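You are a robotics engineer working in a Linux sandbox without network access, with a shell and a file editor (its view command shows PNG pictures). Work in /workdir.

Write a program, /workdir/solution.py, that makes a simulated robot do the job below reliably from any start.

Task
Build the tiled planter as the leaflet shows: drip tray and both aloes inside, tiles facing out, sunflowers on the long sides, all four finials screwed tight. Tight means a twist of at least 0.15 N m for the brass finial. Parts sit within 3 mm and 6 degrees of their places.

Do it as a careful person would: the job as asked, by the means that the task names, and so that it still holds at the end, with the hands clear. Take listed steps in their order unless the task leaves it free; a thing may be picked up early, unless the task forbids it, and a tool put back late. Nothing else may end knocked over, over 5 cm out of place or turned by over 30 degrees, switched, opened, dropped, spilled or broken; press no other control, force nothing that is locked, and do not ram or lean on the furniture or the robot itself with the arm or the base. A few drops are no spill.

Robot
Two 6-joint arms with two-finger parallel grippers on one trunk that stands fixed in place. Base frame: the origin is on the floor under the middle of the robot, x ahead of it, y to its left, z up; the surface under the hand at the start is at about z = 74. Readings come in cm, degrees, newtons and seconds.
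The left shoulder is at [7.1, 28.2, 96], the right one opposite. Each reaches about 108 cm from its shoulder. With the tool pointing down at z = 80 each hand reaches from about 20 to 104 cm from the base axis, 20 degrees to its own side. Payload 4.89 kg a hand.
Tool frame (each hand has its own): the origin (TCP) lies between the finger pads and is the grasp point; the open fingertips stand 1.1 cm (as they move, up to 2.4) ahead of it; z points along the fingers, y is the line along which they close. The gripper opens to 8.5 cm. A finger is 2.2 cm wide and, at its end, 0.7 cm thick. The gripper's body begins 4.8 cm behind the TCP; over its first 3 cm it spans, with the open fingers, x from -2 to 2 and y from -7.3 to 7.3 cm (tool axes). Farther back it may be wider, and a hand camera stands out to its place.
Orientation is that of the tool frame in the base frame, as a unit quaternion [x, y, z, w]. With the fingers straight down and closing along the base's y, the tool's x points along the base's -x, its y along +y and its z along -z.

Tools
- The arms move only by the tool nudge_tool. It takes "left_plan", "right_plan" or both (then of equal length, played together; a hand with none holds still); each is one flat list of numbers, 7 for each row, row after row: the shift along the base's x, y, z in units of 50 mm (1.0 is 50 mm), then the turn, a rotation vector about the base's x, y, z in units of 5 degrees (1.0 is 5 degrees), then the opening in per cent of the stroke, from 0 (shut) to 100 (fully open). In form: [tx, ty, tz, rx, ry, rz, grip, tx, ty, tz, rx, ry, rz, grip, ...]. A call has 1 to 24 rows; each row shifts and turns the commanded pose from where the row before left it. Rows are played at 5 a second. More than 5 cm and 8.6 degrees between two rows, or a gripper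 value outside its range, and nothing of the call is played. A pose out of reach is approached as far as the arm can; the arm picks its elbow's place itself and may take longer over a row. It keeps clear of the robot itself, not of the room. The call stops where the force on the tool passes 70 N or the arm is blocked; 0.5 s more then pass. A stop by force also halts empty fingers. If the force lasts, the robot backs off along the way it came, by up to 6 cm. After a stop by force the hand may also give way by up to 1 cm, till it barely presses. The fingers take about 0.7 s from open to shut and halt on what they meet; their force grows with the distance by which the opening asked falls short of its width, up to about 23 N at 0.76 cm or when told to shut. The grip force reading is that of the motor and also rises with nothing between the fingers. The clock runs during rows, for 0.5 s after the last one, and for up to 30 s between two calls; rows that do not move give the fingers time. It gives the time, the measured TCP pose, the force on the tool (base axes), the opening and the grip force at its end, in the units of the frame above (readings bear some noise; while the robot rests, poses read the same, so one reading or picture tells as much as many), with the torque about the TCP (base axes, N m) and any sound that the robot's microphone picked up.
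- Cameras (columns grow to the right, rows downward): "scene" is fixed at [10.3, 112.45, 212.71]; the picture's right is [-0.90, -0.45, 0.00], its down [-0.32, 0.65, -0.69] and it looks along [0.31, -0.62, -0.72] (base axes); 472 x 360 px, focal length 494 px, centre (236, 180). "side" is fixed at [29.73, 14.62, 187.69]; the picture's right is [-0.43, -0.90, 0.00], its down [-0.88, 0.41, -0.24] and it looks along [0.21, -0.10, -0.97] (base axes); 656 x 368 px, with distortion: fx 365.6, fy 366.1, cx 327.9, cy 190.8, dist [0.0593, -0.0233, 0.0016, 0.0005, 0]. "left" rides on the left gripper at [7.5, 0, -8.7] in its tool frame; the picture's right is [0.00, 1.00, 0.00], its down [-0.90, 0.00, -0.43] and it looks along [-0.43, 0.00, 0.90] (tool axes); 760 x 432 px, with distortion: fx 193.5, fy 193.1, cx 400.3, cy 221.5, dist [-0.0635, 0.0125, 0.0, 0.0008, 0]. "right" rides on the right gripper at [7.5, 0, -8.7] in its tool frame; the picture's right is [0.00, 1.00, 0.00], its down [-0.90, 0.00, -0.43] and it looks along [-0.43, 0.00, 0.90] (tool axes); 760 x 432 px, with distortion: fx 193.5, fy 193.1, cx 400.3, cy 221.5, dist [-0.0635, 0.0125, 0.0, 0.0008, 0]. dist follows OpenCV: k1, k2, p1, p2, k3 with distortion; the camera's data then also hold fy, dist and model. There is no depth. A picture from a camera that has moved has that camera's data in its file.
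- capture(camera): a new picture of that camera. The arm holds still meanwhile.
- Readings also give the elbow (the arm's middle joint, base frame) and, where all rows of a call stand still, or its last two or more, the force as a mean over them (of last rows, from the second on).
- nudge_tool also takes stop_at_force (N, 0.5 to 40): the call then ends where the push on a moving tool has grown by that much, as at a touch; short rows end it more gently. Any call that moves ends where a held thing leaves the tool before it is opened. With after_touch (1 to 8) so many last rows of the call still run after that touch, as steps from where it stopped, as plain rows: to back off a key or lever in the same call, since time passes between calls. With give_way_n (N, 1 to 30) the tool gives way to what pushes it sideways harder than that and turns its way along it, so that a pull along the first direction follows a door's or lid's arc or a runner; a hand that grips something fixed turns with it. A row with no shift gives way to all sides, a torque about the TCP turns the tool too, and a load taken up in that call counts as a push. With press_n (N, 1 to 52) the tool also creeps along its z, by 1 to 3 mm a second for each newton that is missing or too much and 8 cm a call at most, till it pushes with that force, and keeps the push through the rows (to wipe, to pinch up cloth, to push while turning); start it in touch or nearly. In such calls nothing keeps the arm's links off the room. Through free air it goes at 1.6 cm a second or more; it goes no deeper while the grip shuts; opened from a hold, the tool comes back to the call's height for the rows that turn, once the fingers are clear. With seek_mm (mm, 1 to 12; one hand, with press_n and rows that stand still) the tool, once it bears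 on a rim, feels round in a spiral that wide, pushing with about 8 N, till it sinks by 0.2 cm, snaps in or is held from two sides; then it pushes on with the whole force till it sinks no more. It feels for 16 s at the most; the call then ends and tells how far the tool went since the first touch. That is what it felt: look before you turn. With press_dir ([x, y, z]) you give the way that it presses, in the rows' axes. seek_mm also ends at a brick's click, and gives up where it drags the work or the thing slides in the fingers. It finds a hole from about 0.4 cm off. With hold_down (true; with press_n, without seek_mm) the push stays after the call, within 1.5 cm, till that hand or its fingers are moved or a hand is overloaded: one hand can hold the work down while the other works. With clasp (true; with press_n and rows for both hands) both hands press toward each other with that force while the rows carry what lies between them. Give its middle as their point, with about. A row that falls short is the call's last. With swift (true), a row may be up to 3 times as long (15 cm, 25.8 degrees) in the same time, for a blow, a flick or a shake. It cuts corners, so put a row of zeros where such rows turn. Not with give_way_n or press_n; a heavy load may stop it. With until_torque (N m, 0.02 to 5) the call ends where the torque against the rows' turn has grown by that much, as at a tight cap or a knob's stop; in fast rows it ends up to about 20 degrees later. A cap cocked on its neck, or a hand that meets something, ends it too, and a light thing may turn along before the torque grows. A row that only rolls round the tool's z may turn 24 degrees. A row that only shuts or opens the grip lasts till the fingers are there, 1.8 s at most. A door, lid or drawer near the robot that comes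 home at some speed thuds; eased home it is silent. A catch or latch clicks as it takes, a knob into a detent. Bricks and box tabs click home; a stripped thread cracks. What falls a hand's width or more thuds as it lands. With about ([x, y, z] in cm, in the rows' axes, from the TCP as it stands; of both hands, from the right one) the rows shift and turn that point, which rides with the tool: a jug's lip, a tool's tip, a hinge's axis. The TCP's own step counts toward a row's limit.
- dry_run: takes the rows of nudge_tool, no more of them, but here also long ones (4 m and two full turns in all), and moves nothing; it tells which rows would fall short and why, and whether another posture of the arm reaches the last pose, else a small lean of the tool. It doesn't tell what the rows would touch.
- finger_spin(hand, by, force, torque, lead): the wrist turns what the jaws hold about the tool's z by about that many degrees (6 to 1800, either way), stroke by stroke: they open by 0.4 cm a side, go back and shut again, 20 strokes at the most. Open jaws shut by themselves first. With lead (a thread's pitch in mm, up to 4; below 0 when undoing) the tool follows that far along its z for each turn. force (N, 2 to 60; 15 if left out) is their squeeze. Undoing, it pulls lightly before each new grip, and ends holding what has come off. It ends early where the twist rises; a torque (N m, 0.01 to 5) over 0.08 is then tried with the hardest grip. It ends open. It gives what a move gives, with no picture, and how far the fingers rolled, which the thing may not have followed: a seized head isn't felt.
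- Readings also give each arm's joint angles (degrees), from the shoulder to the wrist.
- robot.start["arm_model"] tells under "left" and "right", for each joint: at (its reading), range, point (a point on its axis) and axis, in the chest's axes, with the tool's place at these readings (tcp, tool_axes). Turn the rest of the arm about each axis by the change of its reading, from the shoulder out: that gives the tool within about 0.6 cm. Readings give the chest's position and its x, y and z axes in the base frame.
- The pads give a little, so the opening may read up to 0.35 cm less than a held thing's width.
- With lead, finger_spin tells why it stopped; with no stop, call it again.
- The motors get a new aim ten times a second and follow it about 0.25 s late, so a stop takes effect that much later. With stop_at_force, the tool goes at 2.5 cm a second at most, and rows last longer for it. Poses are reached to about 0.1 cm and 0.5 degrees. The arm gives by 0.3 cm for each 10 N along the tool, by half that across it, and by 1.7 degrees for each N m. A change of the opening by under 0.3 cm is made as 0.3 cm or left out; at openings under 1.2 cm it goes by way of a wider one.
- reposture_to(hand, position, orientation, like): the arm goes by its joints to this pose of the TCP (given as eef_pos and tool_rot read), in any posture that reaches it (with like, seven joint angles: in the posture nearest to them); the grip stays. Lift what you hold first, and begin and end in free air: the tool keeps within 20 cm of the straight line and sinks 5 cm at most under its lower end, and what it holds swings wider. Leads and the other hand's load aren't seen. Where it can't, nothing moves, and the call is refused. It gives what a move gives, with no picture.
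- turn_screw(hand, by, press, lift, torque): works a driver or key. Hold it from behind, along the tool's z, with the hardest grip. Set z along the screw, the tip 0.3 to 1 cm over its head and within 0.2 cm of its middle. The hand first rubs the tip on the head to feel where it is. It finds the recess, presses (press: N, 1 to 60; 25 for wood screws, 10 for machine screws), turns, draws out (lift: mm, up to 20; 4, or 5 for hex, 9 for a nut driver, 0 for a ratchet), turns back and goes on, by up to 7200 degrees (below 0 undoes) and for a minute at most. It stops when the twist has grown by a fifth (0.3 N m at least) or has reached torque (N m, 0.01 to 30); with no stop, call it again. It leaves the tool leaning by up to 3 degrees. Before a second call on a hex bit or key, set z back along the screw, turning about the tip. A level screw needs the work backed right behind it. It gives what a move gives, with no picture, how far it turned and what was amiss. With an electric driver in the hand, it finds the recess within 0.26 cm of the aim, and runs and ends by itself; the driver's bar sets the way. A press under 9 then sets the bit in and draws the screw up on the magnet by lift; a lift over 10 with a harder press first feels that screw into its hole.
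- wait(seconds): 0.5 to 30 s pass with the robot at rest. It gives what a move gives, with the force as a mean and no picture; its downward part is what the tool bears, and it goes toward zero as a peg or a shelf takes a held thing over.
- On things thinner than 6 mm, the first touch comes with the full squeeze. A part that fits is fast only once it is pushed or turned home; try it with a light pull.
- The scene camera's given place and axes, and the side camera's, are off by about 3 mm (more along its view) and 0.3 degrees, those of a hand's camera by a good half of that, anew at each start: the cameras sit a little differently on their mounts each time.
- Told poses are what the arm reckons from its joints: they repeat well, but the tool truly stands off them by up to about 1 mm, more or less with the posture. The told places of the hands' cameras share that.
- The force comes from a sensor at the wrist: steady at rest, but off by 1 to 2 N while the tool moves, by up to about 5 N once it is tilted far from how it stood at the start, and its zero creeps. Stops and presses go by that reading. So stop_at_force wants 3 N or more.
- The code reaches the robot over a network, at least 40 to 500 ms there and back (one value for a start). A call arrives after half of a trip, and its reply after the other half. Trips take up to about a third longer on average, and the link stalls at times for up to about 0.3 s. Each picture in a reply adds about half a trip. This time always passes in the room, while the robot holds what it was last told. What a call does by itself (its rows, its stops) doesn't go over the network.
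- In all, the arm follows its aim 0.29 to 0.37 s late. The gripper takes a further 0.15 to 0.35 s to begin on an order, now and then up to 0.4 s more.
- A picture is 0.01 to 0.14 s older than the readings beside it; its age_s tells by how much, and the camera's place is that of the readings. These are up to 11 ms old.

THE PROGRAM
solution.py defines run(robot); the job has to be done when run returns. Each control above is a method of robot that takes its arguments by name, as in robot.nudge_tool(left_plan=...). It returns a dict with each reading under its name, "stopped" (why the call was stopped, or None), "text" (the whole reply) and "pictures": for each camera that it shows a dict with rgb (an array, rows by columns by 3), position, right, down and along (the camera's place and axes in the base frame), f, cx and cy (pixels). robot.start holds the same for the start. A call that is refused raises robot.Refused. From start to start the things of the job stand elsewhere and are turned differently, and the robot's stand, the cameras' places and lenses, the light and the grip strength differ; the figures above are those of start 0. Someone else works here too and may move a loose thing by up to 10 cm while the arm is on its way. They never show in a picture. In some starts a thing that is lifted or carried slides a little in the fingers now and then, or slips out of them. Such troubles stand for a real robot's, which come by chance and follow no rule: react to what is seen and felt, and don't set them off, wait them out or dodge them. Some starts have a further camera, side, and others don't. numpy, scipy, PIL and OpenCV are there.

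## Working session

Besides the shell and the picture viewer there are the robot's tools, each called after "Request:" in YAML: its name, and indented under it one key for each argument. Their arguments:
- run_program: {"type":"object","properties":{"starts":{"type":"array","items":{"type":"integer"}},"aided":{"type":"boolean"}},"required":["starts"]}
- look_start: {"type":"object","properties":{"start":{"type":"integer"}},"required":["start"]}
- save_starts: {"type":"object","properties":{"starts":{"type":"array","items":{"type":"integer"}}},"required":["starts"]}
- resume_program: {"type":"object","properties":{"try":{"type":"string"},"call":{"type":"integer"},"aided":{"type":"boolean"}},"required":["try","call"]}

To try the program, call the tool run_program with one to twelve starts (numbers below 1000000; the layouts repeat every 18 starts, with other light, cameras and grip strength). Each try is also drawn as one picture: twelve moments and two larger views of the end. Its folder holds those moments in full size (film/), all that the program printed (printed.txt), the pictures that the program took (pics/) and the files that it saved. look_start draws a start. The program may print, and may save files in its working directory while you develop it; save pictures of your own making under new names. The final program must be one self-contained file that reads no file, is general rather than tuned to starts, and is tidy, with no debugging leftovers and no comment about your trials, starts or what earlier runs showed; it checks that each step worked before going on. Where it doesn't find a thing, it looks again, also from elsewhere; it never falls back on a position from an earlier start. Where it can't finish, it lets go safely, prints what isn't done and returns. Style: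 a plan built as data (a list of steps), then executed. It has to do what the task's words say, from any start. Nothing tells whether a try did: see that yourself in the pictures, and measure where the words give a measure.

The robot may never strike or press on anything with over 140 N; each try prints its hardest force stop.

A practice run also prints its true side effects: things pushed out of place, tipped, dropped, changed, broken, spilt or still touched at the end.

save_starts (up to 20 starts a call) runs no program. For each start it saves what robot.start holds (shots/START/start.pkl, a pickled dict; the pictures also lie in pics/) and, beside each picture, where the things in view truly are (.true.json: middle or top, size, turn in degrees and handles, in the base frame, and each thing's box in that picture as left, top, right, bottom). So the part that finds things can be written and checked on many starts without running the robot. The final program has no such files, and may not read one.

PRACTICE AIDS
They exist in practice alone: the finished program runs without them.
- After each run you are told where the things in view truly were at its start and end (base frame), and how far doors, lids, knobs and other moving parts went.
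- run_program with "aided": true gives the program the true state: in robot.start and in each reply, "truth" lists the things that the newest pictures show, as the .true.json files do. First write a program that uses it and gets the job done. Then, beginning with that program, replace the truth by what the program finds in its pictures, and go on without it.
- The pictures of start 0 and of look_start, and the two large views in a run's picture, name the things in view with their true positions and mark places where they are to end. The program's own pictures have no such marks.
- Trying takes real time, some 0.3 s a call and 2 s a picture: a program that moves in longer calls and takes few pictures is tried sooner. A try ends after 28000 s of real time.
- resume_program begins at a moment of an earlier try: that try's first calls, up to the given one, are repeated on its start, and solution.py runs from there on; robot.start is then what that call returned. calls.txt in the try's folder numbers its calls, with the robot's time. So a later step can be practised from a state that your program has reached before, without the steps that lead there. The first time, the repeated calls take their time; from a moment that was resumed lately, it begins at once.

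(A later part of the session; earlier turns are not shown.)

```bash
cd /workdir && cat src/30_vision.py src/35_finding.py
```

```text
# ---------------------------------------------------------------------------------------------
# Pictures
# ---------------------------------------------------------------------------------------------

WOOD = 4.88, 0.31, 0.34
TONE_UNIT = np.float32(1 / 4000)


class View:
    """A picture with its camera. `mount` corrects the told camera pose; `screens` block the view."""

    def __init__(self, picture, mount=None, screens=()):
        left, _, right = np.linalg.svd(np.array([picture[k] for k in ("right", "down", "along")]).T)
        self.told = shift(*picture["position"])
        self.told[:3, :3] = left @ right
        self.focal = np.array([picture["f"], picture.get("fy", picture["f"])])
        self.centre = np.array([picture["cx"], picture["cy"]]) - 0.5
        self.lens = np.asarray(picture.get("dist", np.zeros(5)), float)
        self.mount = np.eye(4) if mount is None else mount
        logs = np.log(cv2.GaussianBlur(np.float32(picture["rgb"]), (0, 0), 0.6) + 25.0)
        red, green, blue = np.moveaxis(logs, -1, 0)
        self.image = np.int16(np.dstack([(red + green + blue) / 3, 1.6 * (red - green),
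                                         0.8 * ((red + green) / 2 - blue)]) / TONE_UNIT)
        self.screened = self.cover(screens)

    @property
    def pose(self):
        return self.told @ self.mount

    @property
    def eye(self):
        return self.pose[:3, 3]

    def project(self, points):
        """Pixels of points; those behind the camera or far to its side come out off the picture."""
        local = apply(inverse(self.pose), points)
        depth = np.maximum(local[..., 2], 1e-3)
        x, y = local[..., 0] / depth, local[..., 1] / depth
        k1, k2, p1, p2, k3 = self.lens
        r = np.minimum(x * x + y * y, 7.0)
        gain = 1 + r * (k1 + r * (k2 + r * k3))
        bent = np.stack([x * gain + 2 * p1 * x * y + p2 * (r + 2 * x * x),
                         y * gain + 2 * p2 * x * y + p1 * (r + 2 * y * y)], -1)
        return np.clip(bent * self.focal + self.centre, -1e4, 1e4)

    def cover(self, bodies):
        """The mask of the pixels that bodies may cover."""
        mask = np.zeros(self.image.shape[:2], np.uint8)
        for body in bodies:
            for solid in body.shape.solids:
                points = apply(body.pose, solid.outline_points)
                points = points[(points - self.eye) @ self.pose[:3, 2] > 0.5]
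                if len(points) > 2:
                    hull = cv2.convexHull(np.round(self.project(points)).astype(np.int32))
                    cv2.fillConvexPoly(mask, hull, 255)
        return cv2.dilate(mask, np.ones((5, 5), np.uint8))

    def shows(self, pixels, mask=None, border=2):
        """Whether pixels lie in the picture and off a mask, by default that of the screens."""
        size = np.array(self.image.shape[1::-1])
        inside = np.all((pixels >= border) & (pixels < size - 1 - border), axis=-1)
        return inside & (self.sample(self.screened if mask is None else mask, pixels) == 0)

    def tones(self, pixels):
        """Brightness, redness and yellowness, on a logarithmic scale."""
        return self.sample(self.image, pixels) * TONE_UNIT

    def wood(self):
        spots = lattice(np.arange(45, 100, 1.5), np.arange(-55, 55, 1.5), [TABLE])
        pixels = self.project(spots[unit(self.eye - spots)[:, 2] > 0.35])
        tones = self.tones(pixels[self.shows(pixels)])
        wood = tones[(tones[:, 1] > 0.14) & (tones[:, 2] > 0.2)]
        return np.float32(np.median(wood if len(wood) > 20 else [WOOD], axis=0))

    def tints(self, pixels):
        """The tones, less those of the table's wood."""
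        return self.tones(pixels) - self.wood

    @staticmethod
    def sample(image, pixels):
        flat = pixels.reshape(-1, 2).astype(np.float32)
        grid = np.pad(flat, ((0, 1024 - len(flat) % 1024), (0, 0))).reshape(-1, 1024, 2)
        values = cv2.remap(image, grid, None, cv2.INTER_LINEAR, borderMode=cv2.BORDER_REPLICATE)
        return values.reshape(-1, *image.shape[2:])[:len(flat)].reshape(
            *pixels.shape[:-1], *image.shape[2:])


# ---------------------------------------------------------------------------------------------
# Fitting shapes to the edges in pictures
# ---------------------------------------------------------------------------------------------

class Trace:
    """The visible edge points of a body in a view, and the picture's edges across each of them."""

    PEAKS = 5
    FAINT = 0.035

    def __init__(self, body, view, reach, others=()):
        self.body, self.view = body, view
        eye = view.eye
        points, tangents, weights = body.shape.outline(apply(inverse(body.pose), eye))
        world = apply(body.pose, points)
        pixels = view.project(world)
        along = view.project(apply(body.pose, points + 0.01 * tangents)) - pixels
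        seen = view.shows(pixels, border=4) & ~body.hides(world, eye, 0.02)
        for other in others:
            seen[seen] = ~other.hides(world[seen], eye, 0.03)
        self.points, self.pixels, along = points[seen], pixels[seen], along[seen]
        pitch = np.linalg.norm(along, axis=1) * EDGE_STEP / 0.01
        self.weights = weights[seen] * np.minimum(pitch / 3.0, 1.5)
        along = unit(along)
        self.across = along[:, ::-1] * [1, -1]
        self._find_edges(along, reach)

    def _find_edges(self, along, reach):
        steps = np.arange(-reach - 1.5, reach + 1.6, 0.5)
        line = self.pixels[:, None] + steps[:, None] * self.across[:, None]
        tones = sum(self.view.tones(line + k * along[:, None]) for k in (-1.5, 0.0, 1.5)) / 3
        slope = np.linalg.norm(tones[:, 3:] - tones[:, :-3], axis=-1)
        before, here, after = slope[:, :-2], slope[:, 1:-1], slope[:, 2:]
        peak = (here >= before) & (here > after)
        where = steps[1:-4] + 0.75 + 0.25 * (before - after) / np.minimum(
            before - 2 * here + after, -1e-9)
        strength = np.where(peak, here ** 2 / (here ** 2 + self.FAINT ** 2), 0.0)
        strength *= np.sqrt(here / np.maximum(slope.max(1, initial=0), 1e-6)[:, None])
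        best = np.argsort(-strength, axis=1)[:, :self.PEAKS]
        self.offsets = np.take_along_axis(np.where(peak, where, 0.0), best, 1)
        self.strengths = np.take_along_axis(strength, best, 1)

    def moved(self):
        """How far each point has gone across its edge since the picture was searched."""
        pixels = self.view.project(apply(self.body.pose, self.points))
        return np.einsum("ij,ij->i", pixels - self.pixels, self.across)


class Freedom:
    """A pose that a fit may change. `spread` is the prior along `axes`; 0 holds an axis fast."""

    def __init__(self, holders, field, spread, axes=None):
        self.holders, self.field = holders, field
        first = getattr(holders[0], field)
        self.axes = first if axes is None else axes
        self.offset = inverse(self.axes) @ first
        self.spread = np.asarray(spread, float)
        self.free = self.spread > 0
        self.size = int(self.free.sum())

    def set(self, values):
        step = np.zeros(6)
        step[self.free] = values * self.spread[self.free]
        pose = nudged(self.axes, step) @ self.offset
        for holder in self.holders:
            setattr(holder, self.field, pose)


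class Fit:
    """Moves the free poses till the bodies' edges lie on the pictures' edges."""

    def __init__(self, pairs, freedoms, others=(), reach=(7, 3, 2), search=None):
        self.freedoms = freedoms
        self.values = np.zeros(sum(freedom.size for freedom in freedoms))
        self.score, self.support = 0.0, 0.0
        self.doubt = np.concatenate([freedom.spread[freedom.free] for freedom in freedoms])
        for count, width in enumerate(reach):
            self.traces = [Trace(body, view, width, [o for o in others if o is not body])
                           for body, view in pairs]
            if sum(len(trace.points) for trace in self.traces) < 12:
                return
            self._round(width, search if count == 0 else None)

    def _set(self, values):
        ends = np.cumsum([freedom.size for freedom in self.freedoms])
        for freedom, end in zip(self.freedoms, ends):
            freedom.set(values[end - freedom.size:end])

    def _moved(self, values):
        self._set(values)
        return np.concatenate([trace.moved() for trace in self.traces])

    def _round(self, width, search):
        offsets, strengths, weights = (np.concatenate([getattr(t, name) for t in self.traces])
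                                       for name in ("offsets", "strengths", "weights"))
        count = len(self.values)
        slopes = np.stack([self._moved(self.values + 0.01 * row) / 0.01 for row in np.eye(count)], 1)

        def agreement(step, blur):
            misses = offsets - (slopes @ step)[:, None]
            return strengths * np.exp(-0.5 * (misses / blur) ** 2)

        step = np.zeros(count)
        if search is not None:
            step = max(search, key=lambda s: weights @ agreement(s, 1.1).max(1))
        widest = 1.2 if search is not None else max(width / 2.5, 0.7)
        for blur in np.geomspace(widest, 0.6, 12):
            shares = agreement(step, blur)
            shares /= shares.sum(1, keepdims=True) + 0.25
            shares *= weights[:, None] / (blur ** 2 + 0.6)
            normal = slopes.T @ (slopes * shares.sum(1)[:, None]) + np.eye(count)
            step = np.linalg.solve(normal, slopes.T @ (shares * offsets).sum(1) - self.values)
        self.support = weights.sum()
        self.score = weights @ agreement(step, 0.7).max(1) / self.support
        spread = np.concatenate([freedom.spread[freedom.free] for freedom in self.freedoms])
        self.doubt = np.sqrt(np.diag(np.linalg.inv(normal))) * spread
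        self.values = self.values + step
        self._set(self.values)


# ---------------------------------------------------------------------------------------------
# Finding things on the table
# ---------------------------------------------------------------------------------------------

# Ranges of brightness, redness and yellowness, relative to the table's wood.
COLOURS = {
    "wood": [((-0.8, 0.4), (-0.14, 0.2), (-0.14, 0.14))],
    "walnut": [((-3, -0.4), (-0.3, 0.14), (-0.4, 0.04))],
    "cream": [((0.2, 3), (-0.33, -0.07), (-0.29, -0.05))],
    "zinc": [((-0.7, 0.7), (-0.6, -0.28), (-0.6, -0.26))],
    "paper": [((0.1, 3), (-0.5, -0.18), (-0.5, -0.22))],
    "plant": [((-1.2, 0.4), (0.26, 2), (-0.1, 0.3)), ((-1.5, 0.3), (-2, -0.46), (-0.13, 0.25))],
    "brass": [((-1.2, 1.5), (-0.3, 0.3), (0.12, 2))],
    "sunflower": [((-1.5, 0.5), (-2, -0.36), (-0.17, 2)), ((-1.5, 1), (-2, 0.2), (0.17, 2))],
    "daisy": [((-1.5, 0.5), (-1.0, -0.05), (-2, -0.36))],
}
MOTIFS = {"sunflower": 4, "daisy": 2}
CELL = 0.3
FAIR_FIT, PRESENT, GOOD_FIT = 0.4, 0.42, 0.62


def likeness(tints, colour):
    """From 0 to 1: how well tints match a colour."""
    softness = np.float32([0.2, 0.08, 0.08])
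    return np.max([np.clip(0.5 + np.minimum(tints - low, high - tints) / softness, 0, 1).min(-1)
                   for low, high in (np.float32(ranges).T for ranges in COLOURS[colour])], axis=0)


def edge_field(images):
    """Edges as complex numbers: the doubled direction, with a length that saturates at 1."""
    slopes = [cv2.Sobel(image, cv2.CV_32F, 0, 1) + 1j * cv2.Sobel(image, cv2.CV_32F, 1, 0)
              for image in images]
    return sum(slope ** 2 for slope in slopes) / (sum(abs(slope) ** 2 for slope in slopes) + 0.08)


def resting(x, y, yaw, stance):
    return placed(x, y, TABLE, yaw) @ stance.pose


def guesses(kind, stances, x, y, yaw):
    return [Thing(kind, resting(x, y, yaw + stance.period * k / stance.starts, stance))
            for stance in stances for k in range(stance.starts)]


def overlaps(thing, others):
    inner = thing.middle + 0.6 * (thing.skin[::3] - thing.middle)
    return any(np.mean(other.distance(inner) < 0) > 0.1 for other in neighbours(thing, others))


def level_axes(body):
    """Axes like the room's, through the middle of a body."""
    return shift(*body.middle)


def best_views(body, views, count):
    def worth(view):
        shown = view.shows(view.project(body.skin[::7])).mean()
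        return shown ** 2 / np.linalg.norm(view.eye - body.middle)
    return [view for view in sorted(views, key=worth, reverse=True)[:count] if worth(view) > 0]


def neighbours(body, bodies):
    return [other for other in bodies if other is not body and
            np.linalg.norm(other.middle - body.middle) < body.shape.radius + other.shape.radius + 14]


def stance_of(thing):
    """The stance that a thing is nearest to."""
    return min(thing.kind.stances or BASE.stances,
               key=lambda stance: abs(stance.pose[2, 2] - abs(thing.pose[2, 2])))


def resting_freedom(body, spread, sway=0.0):
    """The freedom of a thing on the table; `sway` allows for the arm's errors in height and tilt."""
    twist = min(np.degrees(spread / np.linalg.norm(np.ptp(body.corners, axis=0)[:2])) * 2.5, 20)
    if not stance_of(body).period:
        twist = 0
    return Freedom([body], "pose", [spread, spread, sway, 2 * sway, 2 * sway, twist], level_axes(body))


def search_grid(freedom):
    """Steps to try along a freedom's first two axes."""
    steps = np.linspace(-1.5, 1.5, 9)
    return np.pad(lattice(steps, steps), ((0, 0), (0, freedom.size - 2)))


def fit_resting(body, views, others, spread, reach):
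    freedom = resting_freedom(body, spread)
    return Fit([(body, view) for view in views], [freedom], neighbours(body, others), reach,
               search_grid(freedom))


def best_guess(trials, views, others, spread=0.4, reach=(6, 3, 2)):
    scores = [fit_resting(thing, views, others, spread, reach).score for thing in trials]
    return max(scores), trials[np.argmax(scores)]


def rack_under(tiles):
    """The rack lies under the row of tiles, across them."""
    middles = np.array([tile.middle for tile in tiles])
    along = np.linalg.svd(middles[:, :2] - middles[:, :2].mean(0))[2][0]
    ends = middles[[np.argmin(middles[:, :2] @ along), np.argmax(middles[:, :2] @ along)]]
    return Thing(RACK, placed(*ends.mean(0)[:2], TABLE, np.degrees(np.arctan2(*along[::-1]))))


def paint_shares(pose, views, others):
    """The share of each motif's colours on the face of a tile that looks along the pose's -y."""
    face = lattice(np.linspace(-3.2, 3.2, 15), [-TILE_HALF_DEPTH], np.linspace(0.6, 7.0, 15))
    points = apply(pose, face)
    shares, total = np.zeros(len(MOTIFS)), 0.0
    for view in views:
        pixels, sight = view.project(points), view.eye - points
        facing = unit(sight) @ -pose[:3, 1]
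        shown = view.shows(pixels) & (facing > 0.25)
        for other in others:
            shown[shown] = ~other.hides(points[shown], view.eye, -0.1)
        weights = (facing * 400 / np.sum(sight ** 2, 1))[shown]
        tints = view.tints(pixels[shown])
        shares += [weights @ likeness(tints, motif) for motif in MOTIFS]
        total += weights.sum()
    return shares / (total + 3)


def read_motif(tile, views, others):
    """Names a tile's flower if it shows, and turns the tile's pose so that -y is the painted face."""
    poses = tile.pose, tile.pose @ turn(z=180)
    shares = np.array([paint_shares(pose, views, neighbours(tile, others)) for pose in poses])
    side, motif = np.unravel_index(shares.argmax(), shares.shape)
    note(f"   motif {shares.round(2).tolist()}", 2)  # dev
    if shares.max() > 0.15 + np.sort(shares, axis=None)[-2]:
        tile.motif, tile.pose = list(MOTIFS)[motif], poses[side]


class Board:
    """A part of the table as seen from above, pieced together from several views."""

    def __init__(self, views, xs, ys):
        self.views = views
        self.xs, self.ys = np.arange(*xs, CELL), np.arange(*ys, CELL)
        self.size = len(self.xs), len(self.ys)

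    def masks(self, known):
        return [view.screened | view.cover(known) for view in self.views]

    def layer(self, height, cue, masks):
        """The mean over the views of a cue at a height, and the views' total weight."""
        points = lattice(self.xs, self.ys, [TABLE + height]).astype(np.float32)
        total, weights = 0.0, 0.0
        for view, mask in zip(self.views, masks):
            sight = view.eye - points
            steep = sight[:, 2] / np.linalg.norm(sight, axis=1)
            near = steep > 0.38
            pixels = np.full((len(points), 2), -9.0)
            pixels[near] = view.project(points[near])
            weight = (view.shows(pixels, mask) * steep ** 2).reshape(self.size)
            tints = view.tints(pixels).reshape(*self.size, 3)
            if cue == "edges":
                weight = cv2.erode(weight, np.ones((3, 3)))
                total = total + weight * edge_field(cv2.split(tints))
            else:
                total = total + weight * likeness(tints, cue)
            weights = weights + weight
        return total / (weights + 0.1), weights

    @staticmethod
    def stencil(kind, stance, height, yaw):
        """What the cue should look like around the thing's place, at one height."""
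        count = int((kind.shape.radius + 3) / CELL)
        steps = np.arange(-count, count + 1) * CELL
        points = apply(inverse(turn(z=yaw) @ stance.pose), lattice(steps, steps, [height]))
        inside = (kind.shape.distance(points) < 0).reshape(len(steps), -1).astype(np.float32)
        if stance.cue == "edges":
            field = edge_field([cv2.GaussianBlur(inside, (0, 0), 0.7)])
            return field / abs(field).sum()
        around = cv2.dilate(inside, np.ones((9, 9))) - cv2.dilate(inside, np.ones((3, 3)))
        return inside / inside.sum() - 0.6 * around / around.sum()

    def peaks(self, kind, stance, masks, tabletop):
        """The likeliest places of a kind in a stance, as (evidence, x, y, yaw)."""
        layers = [self.layer(height, stance.cue, masks)[0] for height in stance.heights]
        margin = int((kind.shape.radius + 3) / CELL)
        padded = [fft.next_fast_len(n + margin) for n in self.size]
        spectra = [fft.fft2(layer.astype(np.complex64), padded) for layer in layers]
        pitch = min(15, 40 / kind.shape.radius + 1.5)
        yaws = np.arange(0, stance.period, pitch) if stance.period and stance.starts == 1 else [0]
        best, best_yaw = np.full(self.size, -1.0), np.zeros(self.size)
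        for yaw in yaws:
            product = sum(spectrum * fft.fft2(self.stencil(kind, stance, height, yaw), padded).conj()
                          for spectrum, height in zip(spectra, stance.heights))
            score = np.roll(fft.ifft2(product).real, margin, (0, 1))[:self.size[0], :self.size[1]]
            best_yaw[score > best] = yaw
            best = np.maximum(best, score)
        best /= len(layers)
        best[tabletop.room(lattice(self.xs, self.ys)).reshape(self.size) == 0] = 0
        apart = max(11, 2 * int(np.ptp(kind.shape.corners[:, :2], axis=0).min() / CELL * 0.8) + 1)
        i, j = np.nonzero((best == ndimage.maximum_filter(best, min(apart, 31))) & (best > 0.1))
        return sorted(zip(best[i, j], self.xs[i], self.ys[j], best_yaw[i, j]), reverse=True)

    def find(self, kind, count, known, stances, tabletop):
        """Up to `count` things of a kind that aren't among the known ones, the surest first."""
        masks = self.masks(known)
        candidates = []
        for stance in stances if count else ():
            for evidence, x, y, yaw in self.peaks(kind, stance, masks, tabletop)[:count + 7]:
                trials = guesses(kind, [stance], x, y, yaw)
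                score, thing = best_guess(trials, best_views(trials[0], self.views, 4), known)
                candidates.append((score + evidence, score, thing))
        found = []
        for _, score, thing in sorted(candidates, key=lambda candidate: -candidate[0]):
            note(f"   {kind.name} {score:.2f} {_ - score:.2f} {thing.middle.round(1)}", 2)  # dev
            if len(found) < count and score > FAIR_FIT and not overlaps(thing, known + found):
                found.append(thing)
        for tile in found if kind is TILE else ():
            read_motif(tile, self.views, known + found)
        return found

    def find_leaflet(self):
        """The leaflet's foot is a line with paper behind it, and wood before it and at its ends."""
        paper, wood = (np.float32(self.layer(0.0, cue, self.masks([]))[0])
                       for cue in ("paper", "wood"))
        steps = np.arange(-90, 91) * CELL
        places = []
        for yaw in np.arange(-30, 31, 3.0):
            u, v, _ = apply(turn(z=-yaw), lattice(steps, steps, [0])).T.reshape(3, len(steps), -1)
            along = abs(v) < LEAFLET_HALF_WIDTH
            strips = [(paper - wood, along & (abs(u - 1.5) < 1.5)), (wood, along & (abs(u + 1) < 1)),
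                      (wood, ~along & (abs(v) < LEAFLET_HALF_WIDTH + 3) & (abs(u - 1.5) < 1.5))]
            score = np.prod([cv2.filter2D(image, -1, np.float32(strip / strip.sum())).clip(0)
                             for image, strip in strips], axis=0)
            i, j = np.unravel_index(score.argmax(), self.size)
            places.append((score[i, j], self.xs[i], self.ys[j], yaw))
        _, x, y, yaw = max(places)
        leaflet = Thing(LEAFLET, placed(x, y, TABLE, yaw))
        note(f"leaflet {show(leaflet.pose)} {_:.2f}", 2)  # dev
        fit = fit_resting(leaflet, self.views, [], 0.8, (8, 4, 3))
        note(f"leaflet {show(leaflet.pose)} {fit.score:.2f}", 2)  # dev
        return [leaflet] if fit.score > FAIR_FIT / 2 else []


class Tabletop:
    """The table's top, the wall at its right end, and the clutter at its back."""

    CLUTTER_HEIGHT = 12.0

    def __init__(self, board):
        self.origin = np.array([board.xs[0], board.ys[0]])
        wood, weights = board.layer(0.0, "wood", board.masks([]))
        patches, _ = ndimage.label(ndimage.binary_opening((wood > 0.4) & (weights > 0.25), iterations=3))
        sizes = np.bincount(patches.ravel())
        rows, columns = np.nonzero((patches > 0) & (sizes[patches] > 0.1 * sizes[1:].max()))
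        top = cv2.fillConvexPoly(np.zeros(board.size, np.uint8),
                                 cv2.convexHull(np.int32(np.c_[columns, rows])), 1)
        self.depth = ndimage.distance_transform_edt(np.pad(top, 1))[1:-1, 1:-1] * CELL
        self.wall = board.ys[int(np.percentile(columns, 0.2))] - 1.5
        self.back_rows = board.xs > board.xs[int(np.percentile(rows, 0.5))] + 40
        self.clutter = np.zeros(board.size, np.float32)

    def find_clutter(self, board, known):
        wood, weights = board.layer(0.0, "wood", board.masks(known))
        clutter = ndimage.binary_opening((weights > 0.25) & (wood < 0.25), iterations=4)
        clutter &= self.back_rows[:, None] & (board.ys > self.wall + 3)
        self.clutter = np.float32(clutter * (TABLE + self.CLUTTER_HEIGHT))

    def room(self, points):
        """How far points are from the edge of the top."""
        cells = (np.moveaxis(points[..., :2], -1, 0).reshape(2, -1) - self.origin[:, None]) / CELL
        return ndimage.map_coordinates(self.depth, cells, order=0).reshape(points.shape[:-1])
```

```bash
cd /workdir && cat src/40_arm.py src/50_planning.py
```

```text
# ---------------------------------------------------------------------------------------------
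# The arms
# ---------------------------------------------------------------------------------------------

UPPER_ARM, FOREARM, WRIST_OFFSET, WRIST, HAND = 42.5, 39.2, 13.33, 10.0, 24.2
MAX_STRETCH, MAX_ROLL = 80.7, 168.0
LINK_RADIUS = 6.0
DOWN = turn(y=180)
ROW_SHIFT, ROW_TURN, ROWS_PER_CALL = 3.5, 8.0, 24
TOUCH, PUSH = 3.5, 8.0


class Setback(Exception):
    """A step has gone wrong in a way that a new attempt may mend."""


def pointing(x, y, z, yaw=0.0):
    """A tool pose with the fingers down. At a yaw of 0 the camera is on the robot's side."""
    return placed(x, y, z, yaw) @ DOWN


def lean_of(poses):
    return angle_between(poses[..., :3, 2], -UP)


def yaw_and_tilt(pose):
    """Splits a tool's attitude into a turn about the vertical and one about the tool's x and y."""
    below = -pose[2, :3]
    tilt = unit(np.cross(below, UP)) * angle_between(below, UP)
    return yaw_of(pose @ turn(*-tilt) @ DOWN), tilt


class Posture:
    """How an arm stands, elbow up, for each of some tool poses."""

    def __init__(self, shoulder, poses):
        poses = np.reshape(poses, (-1, 4, 4))
        along = poses[:, :3, 2]
        wrist = poses[:, :3, 3] - HAND * along - shoulder
        aside = np.arcsin(np.minimum(WRIST_OFFSET / np.hypot(*wrist.T[:2]), 1))
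        heading = np.arctan2(wrist[:, 1], wrist[:, 0]) + np.sign(shoulder[1]) * aside
        self.ahead = np.c_[np.cos(heading), np.sin(heading), 0 * heading]
        axis = unit(np.cross(along, np.cross(UP, self.ahead)))
        pivot = wrist - WRIST * axis
        far, high = np.sum(pivot * self.ahead, 1), pivot[:, 2]
        self.stretch = np.hypot(far, high)
        bend = (UPPER_ARM ** 2 + self.stretch ** 2 - FOREARM ** 2) / (2 * UPPER_ARM * self.stretch)
        rise = np.arctan2(high, far) + np.arccos(np.clip(bend, -1, 1))
        elbow = UPPER_ARM * (np.cos(rise)[:, None] * self.ahead + np.sin(rise)[:, None] * UP)
        cuff = far[:, None] * self.ahead + high[:, None] * UP
        self.roll = np.degrees(np.arctan2(np.sum(np.cross(axis, poses[:, :3, 0]) * along, 1),
                                          -np.sum(axis * poses[:, :3, 0], 1)))
        joints = wrist - 3 * along, wrist, pivot + 5 * axis, pivot, cuff, elbow
        self.links = shoulder + np.concatenate(
            [np.linspace(a, b, 4, axis=1) for a, b in zip(joints, joints[1:])], axis=1)
        self.possible = ((self.stretch < MAX_STRETCH) & (abs(self.roll) < MAX_ROLL)
                         & (pivot[:, 0] > 18))


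class Link:
    """The line to the robot, with its latest readings."""

    def __init__(self, robot):
        self.robot, self.readings = robot, robot.start

    def call(self, control, **arguments):
        try:
            reply = getattr(self.robot, control)(**arguments)
        except self.robot.Refused as refusal:
            raise Setback(f"the robot refused a call ({refusal})") from None
        _STATE["calls"] += 1  # dev
        _STATE["truth"] = reply.get("truth") or _STATE.get("truth")  # dev
        self.readings = {**self.readings, **reply}
        return reply


class Arm:
    """One arm. `aim` is the pose last commanded, and `mount` corrects its camera's told pose."""

    def __init__(self, link, name):
        self.link, self.name = link, name
        start = link.readings
        self.shoulder = np.add(start["chest position"], start["arm_model"][name]["point"][0])
        self.side = np.sign(self.shoulder[1])
        self.aim, self.grip = self.pose, self.opening
        self.home = pointing(46, 40 * self.side + 3, 108)
        self.mount = np.eye(4)
        self.load, self.grasp = None, None

    def reading(self, name):
        return np.array(self.link.readings[f"{self.name}_{name}"])

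    @property
    def pose(self):
        pose = shift(*self.reading("eef_pos"))
        pose[:3, :3] = Rotation.from_quat(self.reading("tool_rot")).as_matrix()
        return pose

    @property
    def opening(self):
        return float(np.clip(self.reading("opening"), 0, STROKE))

    @property
    def fingers(self):
        return Body(gripper(round(self.opening, 1)), self.pose)

    def posture(self, poses):
        return Posture(self.shoulder, poses)

    def slack(self, points):
        """How much farther out than the points the hand could stand with its fingers down."""
        way = points - self.shoulder
        far = np.sqrt(np.maximum(MAX_STRETCH ** 2 - (way[..., 2] + HAND) ** 2, 0))
        return np.hypot(far + WRIST, WRIST_OFFSET) - np.linalg.norm(way[..., :2], axis=-1)

    def path(self, start, goal, step=ROW_SHIFT):
        """Poses from start to goal. The tilt changes evenly, so a load isn't tipped on the way."""
        (yaw, tilt), (end_yaw, end_tilt) = yaw_and_tilt(start), yaw_and_tilt(goal)
        roll = np.diff(self.posture([start, goal]).roll)[0]
        swing = roll + wrap(end_yaw - yaw - roll)
        way = goal[:3, 3] - start[:3, 3]
        turning = np.hypot(swing, np.linalg.norm(end_tilt - tilt))
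        count = 1 + int(max(np.linalg.norm(way) / step, turning / (0.85 * ROW_TURN)))
        return np.array([placed(*start[:3, 3] + share * way, yaw + share * swing) @ DOWN
                         @ turn(*tilt + share * (end_tilt - tilt))
                         for share in np.linspace(0, 1, count + 1)])

    def command(self, control, **arguments):
        """Runs a control, and returns why it was stopped, if it was."""
        stopped = self.link.call(control, **arguments)["stopped"]
        error = inverse(self.aim) @ self.pose
        error = np.r_[error[:3, 3], rotation_vector(error)]
        close = np.linalg.norm(error[:3]) < 0.25 and np.linalg.norm(error[3:]) < 0.8
        plain = control == "nudge_tool" and "press_n" not in arguments
        self.aim = nudged(self.aim, 0.35 * error) if close and plain and not stopped else self.pose
        if control == "finger_spin":
            self.grip = self.opening
        note(f"    {self.name} {control[:5]} {[k[:5] for k in arguments if 'plan' not in k]} t{self.link.readings['time']} {show(self.pose)} o{self.opening} F{self.reading('ft_force').tolist()} M{self.reading('moment').tolist()} {(stopped or '').split(';')[0][:110]} {[x for x in self.link.readings['text'].split(chr(10)) if not x.startswith(('left_', 'right_', 'chest', 'time', 'stop', 'left j', 'right j'))] or ''} {_dev_truth(self.load) if self.load else ''}", 3)  # dev
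        return stopped

    def play(self, poses, **options):
        """Runs through poses and rests for a row; returns why it was stopped, if it was."""
        goal, poses = poses[-1], [*poses, poses[-1]]
        while poses:
            rows = []
            while poses and len(rows) < 7 * ROWS_PER_CALL:
                way = poses[0][:3, 3] - self.aim[:3, 3]
                twist = rotation_vector(poses[0] @ inverse(self.aim))
                excess = max(np.linalg.norm(way) / (1.3 * ROW_SHIFT), np.linalg.norm(twist) / ROW_TURN)
                if excess > 1:
                    way, twist = way / np.ceil(excess), twist / np.ceil(excess)
                else:
                    poses.pop(0)
                rows += [*way / 5, *twist / 5, 100 * self.grip / STROKE]
                place = self.aim[:3, 3] + way
                self.aim = turn(*twist) @ self.aim
                self.aim[:3, 3] = place
            stopped = self.command("nudge_tool", **{f"{self.name}_plan": list(map(float, rows))},
                                   **options)
            if stopped:
                return stopped
        error = inverse(goal) @ self.pose
        short = np.linalg.norm(error[:3, 3]) > 0.6 or np.linalg.norm(rotation_vector(error)) > 2.5
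        return "it fell short of its aim" if short else None

    def glide(self, goal, step=ROW_SHIFT, **options):
        return self.play(self.path(self.aim, goal, step)[1:], **options)

    def settle(self, goal):
        """Goes to a pose close by, and takes up what is left of the way."""
        for _ in range(3):
            error = inverse(goal) @ self.pose
            if np.linalg.norm(error[:2, 3]) < 0.045 and np.linalg.norm(rotation_vector(error)) < 0.25:
                return
            if self.glide(goal, 0.5, stop_at_force=TOUCH):
                raise Setback(f"the {self.name} hand met something")

    def lower(self, goal, careful, force):
        """Goes down till it touches, slowly over the last `careful` cm; returns the height left."""
        slow = raised(goal, min(careful, max(self.aim[2, 3] - goal[2, 3], 0)))
        self.play([*self.path(self.aim, slow, 0.5)[1:], *self.path(slow, goal, 0.15)[1:]],
                  stop_at_force=force)
        return self.pose[2, 3] - goal[2, 3]

    def set_grip(self, opening):
        self.grip = min(opening, STROKE)
        self.play([self.aim])

    def picture(self):
        _STATE["pics"] += 1  # dev
        return self.link.call("capture", camera=self.name)["pictures"][self.name]
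# ---------------------------------------------------------------------------------------------
# Planning: the hands come and go from above, so a map of heights tells what is in their way
# ---------------------------------------------------------------------------------------------

MAX_LEAN = 57.0
MARGIN_COSTS = {0.05: 6.0, 0.2: 3.0, 0.5: 1.2, 1.0: 0.0}
TRAVEL_MARGIN, SLIP_ROOM = 1.5, 1.0
PICK_RISE = 9.0
SLIDE_HEIGHT = 0.6


def approach_opening(grasp):
    return round(min(grasp.width + max(1.7, 0.4 * grasp.width), STROKE), 1)


def release_opening(grasp):
    return round(np.clip(1.19 * grasp.width, 1.3, STROKE), 1)


def taut(values):
    """A string drawn tight over the values."""
    values = np.array(values, float)
    for _ in range(len(values) ** 2):
        values[1:-1] = np.maximum(values[1:-1], (values[:-2] + values[2:]) / 2)
    return values


class Terrain:
    """The heights of some bodies and of the table's clutter."""

    STEP = CELL / 2

    def __init__(self, tabletop, bodies):
        self.origin, self.wall = tabletop.origin, tabletop.wall
        self.heights = tabletop.clutter.repeat(2, 0).repeat(2, 1)
        self.widened = {}
        for body in bodies:
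            for solid in body.shape.solids:
                self._add(solid, body.pose)

    def cells(self, points, pool=1):
        cells = ((points[..., :2] - self.origin) / self.STEP + 0.5).astype(int)
        return np.moveaxis(np.clip(cells, 0, np.subtract(self.heights.shape, 1)) // pool, -1, 0)

    def _add(self, solid, pose):
        rows, columns = (np.arange(min(n), max(n) + 1) for n in self.cells(apply(pose, solid.corners)))
        planes = solid.planes @ inverse(pose)
        slopes = np.where(abs(planes[:, 2]) < 1e-3, 1e-3, planes[:, 2])
        spots = self.origin + lattice(rows, columns) * self.STEP
        levels = -(spots @ planes[:, :2].T + planes[:, 3]) / slopes
        top = levels[:, slopes > 0].min(1)
        top[top < levels[:, slopes < 0].max(1)] = 0
        patch = self.heights[rows[0]:rows[-1] + 1, columns[0]:columns[-1] + 1]
        patch[:] = np.maximum(patch, top.reshape(patch.shape))

    def shortfall(self, points, margin):
        """How much higher each row of points must be to keep a margin from everything."""
        pool = max(1, int(margin))
        if margin not in self.widened:
            size = 2 * int(round(margin / self.STEP / pool)) + 1
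            coarse = ndimage.maximum_filter(self.heights, pool, origin=-(pool // 2))[::pool, ::pool]
            wide = cv2.dilate(coarse, cv2.getStructuringElement(cv2.MORPH_ELLIPSE, (size, size)))
            self.widened[margin] = np.maximum(wide + 0.7 * min(margin, 1.5), TABLE + 0.06)
        return (self.widened[margin][tuple(self.cells(points, pool))] - points[..., 2]).max(-1)

    def hindrance(self, posture, tools):
        """For an arm's links and its hand's housing: the shortfall, and the reach into the wall."""
        housing = apply_each(tools, HOUSING.skin[::4])
        shortfall = np.maximum(self.shortfall(posture.links - LINK_RADIUS * UP, LINK_RADIUS),
                               self.shortfall(housing - 0.5 * UP, TRAVEL_MARGIN))
        rightmost = np.minimum(posture.links[..., 1].min(1) - LINK_RADIUS, housing[..., 1].min(1) - 4)
        return shortfall, self.wall - rightmost

    def is_free(self, shape, poses, margin):
        """Whether a shape has room on the table at each of some poses."""
        points = apply_each(np.array(poses), shape.skin)
        points[..., 2] = TABLE + 0.1
        return self.shortfall(points, margin) < 0


class Place(Body):
    """Where a thing is to go. It is guided over the last `entry` of its way down, it may be let go
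    `drop` too high where the hand has no room, and the hand may lean by `lean` at most."""

    def __init__(self, kind, pose, carrier=None, entry=0.0, drop=0.0, lean=MAX_LEAN):
        super().__init__(kind.shape, pose, carrier)
        self.kind, self.entry, self.drop, self.lean = kind, entry, drop, lean


# How an arm can hold a thing at some pose: `hand` is the tool's pose in the thing's axes.
Option = namedtuple("Option", "cost arm grasp hand drop")

# One pick and place.
Leg = namedtuple("Leg", "cost pick place")


class Planner:
    """Knows where the things are, and works out how to move them."""

    def __init__(self, arms):
        self.arms = arms
        self.things = []
        self.tabletop = None
        self.overview = {}
        self.reserved = []

    def of_kind(self, kind):
        return [thing for thing in self.things if thing.kind is kind]

    @property
    def base(self):
        return self.of_kind(BASE)[0]

    def standing(self, without=()):
        loads = [arm.load for arm in self.arms]
        return [thing for thing in self.things
                if thing not in without and thing not in loads and not thing.lost]

    def terrain(self, without=()):
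        return Terrain(self.tabletop, self.standing(without))

    def other(self, arm):
        return next(other for other in self.arms if other is not arm)

    def comfort(self, arm, tools, terrain, rise):
        """The cost of an arm's posture at tool poses and up to `rise` above; inf where impossible."""
        low, high = arm.posture(tools), arm.posture(raised(tools, rise))
        shortfall, overhang = terrain.hindrance(low, tools)
        idle = self.other(arm)
        parked = np.vstack([idle.posture(idle.home).links[0], apply(idle.home, HOUSING.skin[::40]),
                            apply(idle.home, gripper(STROKE).corners),
                            idle.shoulder + lattice([10], [0, 14 * idle.side], [-5, 5, 15])])
        apart = cKDTree(parked).query(high.links)[0].min(1)
        cost = (np.maximum(high.stretch - 76, 0) / 2 + np.maximum(24 - apart, 0) / 3
                + (low.roll / 130) ** 2)
        usable = low.possible & high.possible & (shortfall < 0) & (overhang < 0) & (apart > 14)
        return np.where(usable, cost, np.inf)

    def options(self, place, terrain, opening, rise, grasps=None, arms=None):
        """The best way for each arm and each grasp to hold a thing at a place."""
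        options = {}
        for number, grasp in enumerate(grasps or place.kind.grasps):
            hands = np.array(place.kind.turns) @ grasp.pose
            hands = hands[lean_of(place.pose @ hands) < place.lean]
            if not len(hands):
                continue
            tools = place.pose @ hands
            comforts = {arm: self.comfort(arm, tools, terrain, rise) for arm in arms or self.arms}
            usable = np.isfinite(np.min(list(comforts.values()), axis=0))
            points = apply_each(tools[usable], gripper(opening(grasp)).skin)
            costs, drops = np.full(len(tools), np.inf), np.zeros(len(tools))
            for margin, penalty in MARGIN_COSTS.items():
                drop = np.full(len(tools), np.inf)
                drop[usable] = np.maximum(terrain.shortfall(points, margin), 0)
                cost = np.where(drop <= place.drop, penalty + 4 * drop, np.inf)
                drops[cost < costs] = drop[cost < costs]
                costs = np.minimum(costs, cost)
            costs += grasp.cost + lean_of(tools) / 15 + 2 * np.maximum(-tools[:, 2, 0], 0)
            for arm, comfort in comforts.items():
                best = np.argmin(costs + comfort)
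                if np.isfinite(costs[best] + comfort[best]):
                    options[arm, number] = Option(costs[best] + comfort[best], arm, grasp,
                                                  hands[best], drops[best])
        return options

    def picks(self, thing, terrain):
        """The ways to pick a thing up; those that have failed, and their arms, count as worse."""
        options = self.options(Place(thing.kind, thing.pose), terrain, approach_opening, PICK_RISE)
        return {key: option._replace(cost=option.cost + sum(
            1.5 + 4 * (failed.grasp is option.grasp) for failed in thing.failures
            if failed.arm is option.arm)) for key, option in options.items()}

    def stations(self, thing, goal, terrain):
        """Free places to set a thing down on its way to a goal, the handiest first."""
        kind = thing.kind
        stances = [stance for stance in kind.stances if stance.pose[2, 2] > 0.9
                   or abs(stance.pose[2, 2] - abs(thing.pose[2, 2])) < 0.3]
        if kind is TILE:
            stances = stances[1:]
            yield from self.empty_slots(thing)
        spots = lattice(np.arange(42, 96, 2.0), np.arange(-52, 54, 2.0), [TABLE + 0.1])
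        crowding = sum(terrain.shortfall(spots[:, None], margin) > 0 for margin in (4.0, 6.0, 9.0))
        effort = (0.5 * np.linalg.norm(spots - thing.middle, axis=1) + 9 * crowding
                  + 0.5 * np.linalg.norm(spots - goal.middle, axis=1))
        effort[(terrain.shortfall(spots[:, None], 3.0) > 0) | (self.tabletop.room(spots) < 4)] = np.inf
        while np.isfinite(effort).any():
            spot = spots[effort.argmin()]
            effort[np.linalg.norm(spots - spot, axis=1) < 5] = np.inf
            for stance in stances:
                for yaw in np.arange(0, max(stance.period, 1), 90):
                    place = Place(kind, resting(*spot[:2], yaw_of(goal.pose) + yaw, stance))
                    if (self.tabletop.room(place.corners).min() > 2
                            and terrain.is_free(kind.shape, [place.pose], 2.0)[0]
                            and not self.intrudes(place, self.reserved)):
                        yield place

    def empty_slots(self, tile):
        for rack in self.of_kind(RACK):
            for x in SLOTS:
                for yaw in (90, -90):
                    place = Place(TILE, placed(x, 0, RACK_FLOOR, yaw), rack, entry=1.8)
                    if all(np.linalg.norm(other.middle - place.middle) > 2.5
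                           for other in self.of_kind(TILE) if other is not tile):
                        yield place

    def join(self, one, picks, other, puts, terrain):
        """The cheapest leg between two places, given the options at each."""
        legs = [Leg(picks[key].cost + puts[key].cost, picks[key], other) for key in picks if key in puts]
        slides = any(leg.pick.grasp.sags for leg in legs) and terrain.is_free(
            one.shape, self.sweep(one.pose, other.pose), 0.5).all()
        return min((leg for leg in legs if slides or not leg.pick.grasp.sags),
                   key=lambda leg: leg.cost, default=Leg(np.inf, None, other))

    @staticmethod
    def sweep(start, goal, count=9):
        """The poses of a thing that slides evenly from start to goal."""
        way, twist = goal[:3, 3] - start[:3, 3], rotation_vector(goal @ inverse(start))
        return [shift(*share * way) @ about(start[:3, 3], turn(*share * twist)) @ start
                for share in np.linspace(0, 1, count)]

    def direct(self, thing, goal):
        terrain = self.terrain([thing])
        puts = self.options(goal, terrain, release_opening, goal.entry + 2)
        return self.join(thing, self.picks(thing, terrain), goal, puts, terrain)

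    def route(self, thing, goal, detour=False):
        """The first leg of the way to a goal; with `detour` the way must lead over a station."""
        terrain = self.terrain([thing])
        picks = self.picks(thing, terrain)
        puts = self.options(goal, terrain, release_opening, goal.entry + 2)
        direct = self.join(thing, picks, goal, puts, terrain)
        if not picks or not puts or (direct.pick and not detour):
            return direct
        firsts, lasts, routes = [], [], []
        for count, station in zip(range(120), self.stations(thing, goal, terrain)):
            options = self.options(station, terrain, approach_opening, PICK_RISE)
            first = self.join(thing, picks, station, options, terrain)
            last = self.join(station, options, goal, puts, terrain)
            firsts += [(first, options)] if first.pick else []
            lasts += [(station, options, last.cost)] if last.pick else []
            if first.pick and last.pick:
                routes.append(first._replace(cost=first.cost + last.cost + 0.05 * count))
            if len(routes) > 3:
                break
        routes = routes or [
            first._replace(cost=first.cost + cost + 0.1 * rank
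                           + self.join(first.place, options, station, others, terrain).cost)
            for rank, (first, options) in enumerate(firsts[:30]) for station, others, cost in lasts[:10]]
        return min((leg for leg in routes if np.isfinite(leg.cost)), key=lambda leg: leg.cost,
                   default=Leg(np.inf, None, goal))

    @staticmethod
    def gaps(body, poses):
        """How far a body is, seen from above, from the base at each of some poses."""
        hull = cv2.convexHull(np.float32(body.corners[:, :2]))[:, 0]
        hull = cv2.approxPolyDP(hull, 0.15, True)[:, 0]
        rim = np.vstack([np.linspace(a, b, 2 + int(np.linalg.norm(b - a) / 1.5))
                         for a, b in zip(hull, np.roll(hull, 1, 0))])
        poses = np.reshape(poses, (-1, 4, 4))
        local = (rim - poses[:, None, :2, 3]) @ poses[:, :2, :2]
        beyond = abs(local) - BASE.shape.corners[:, :2].max(0)
        return np.linalg.norm(np.maximum(beyond, 0), axis=-1).min(1)

    def intrudes(self, body, sweep):
        """Whether a body is in the way of the base, which slides along `sweep` to be built on."""
        gaps = self.gaps(body, sweep)
        return len(gaps) and (gaps.min() < 0.9 or gaps[-1] < (6.0 if body.kind is FINIAL else 1.3))

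    def site(self):
        """Where to build: the hand by the rack must reach all rods, and the other the middle."""
        base, rack = self.base, self.of_kind(RACK)[0]
        near, far = sorted(self.arms, key=lambda arm: np.linalg.norm(arm.shoulder - rack.middle))
        steps = lattice(*[np.arange(-24, 24.1, 1.5)] * 2, np.arange(-90, 91, 10))
        poses = np.tile(np.eye(4), (len(steps), 1, 1))
        poses[:, :3, :3] = Rotation.from_euler("z", steps[:, 2:] + yaw_of(base.pose), True).as_matrix()
        poses[:, :3, 3] = np.r_[base.pose[:2, 3], TABLE] + steps * (1, 1, 0)
        rods = np.array([(x, y, ROD_TOP + POST_HEIGHT + 1) for x, y in RODS])
        usable = ((near.slack(apply_each(poses, rods)).min(1) > 0.5)
                  & (far.slack(poses[:, :3, 3] + 20 * UP) > 0.5)
                  & (self.tabletop.room(apply_each(poses, BASE.shape.corners[:8])).min(1) > 2))
        for thing in self.of_kind(RACK) + self.of_kind(LEAFLET):
            usable[usable] = self.gaps(thing, poses[usable]) > 1.3
        efforts = np.hypot(*steps.T[:2]) + abs(steps[:, 2]) / 12 + 8 * steps.any(1)
        movable = [thing for thing in self.things
                   if thing.kind not in (BASE, RACK, LEAFLET, TILE)]
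        prices = {thing: (4 if thing.kind is FINIAL else 7 + thing.shape.radius)
                  if self.picks(thing, self.terrain([thing])) else 100 for thing in movable}
        for thing in movable:
            efforts[usable] += prices[thing] * (self.gaps(thing, poses[usable]) < 1.3) * 0.99
        best = np.inf, [base.pose]
        for index in np.flatnonzero(usable)[np.argsort(efforts[usable])][:400]:
            sweep = self.sweep(base.pose, poses[index])
            cost = (np.hypot(*steps[index, :2]) + abs(steps[index, 2]) / 12 + 8 * steps[index].any()
                    + sum(prices.get(thing, np.inf) for thing in self.standing([base])
                          if self.intrudes(thing, sweep)))
            best = min(best, (cost, sweep), key=lambda entry: entry[0])
            if efforts[index] > best[0]:
                break
        note(f"site {show(base.pose)} -> {show(best[1][-1])} cost {best[0]:.1f}")  # dev
        return best[1]

    def way(self, arm, goal, terrain, opening):
        """Poses from above where the arm is to above a goal, as low as is clear of everything."""
        tools = arm.path(arm.aim, goal, 1.5)
        points = np.vstack([gripper(round(max(width, arm.opening * bool(arm.load)), 1)).skin[::2]
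                            for width in (arm.opening, opening)])
        if arm.load:
            load = apply(arm.load.offset, arm.load.shape.skin)
            points = np.vstack([points, load, load - SLIP_ROOM * goal[2, :3]])
        points = np.vstack([points, [0, 0, fingertip(opening)]])
        for _ in range(4):
            posture = arm.posture(tools)
            shortfall, overhang = terrain.hindrance(posture, tools)
            tools[1:-1, :3, 3] += (taut(np.maximum(overhang, 0))[:, None] * Y - posture.ahead
                                   * taut(np.maximum(posture.stretch - MAX_STRETCH, 0))[:, None])[1:-1]
            moved = apply_each(tools, points)
            shortfall = np.max([shortfall, terrain.shortfall(moved, TRAVEL_MARGIN),
                                TABLE + 1.5 - moved[..., 2].min(1)], axis=0)
            needed = ndimage.maximum_filter1d(tools[:, 2, 3] + shortfall, 3 if _ == 0 else 1)
            tools[:, 2, 3] = taut(np.maximum(needed, tools[:, 2, 3]))
        return tools
```

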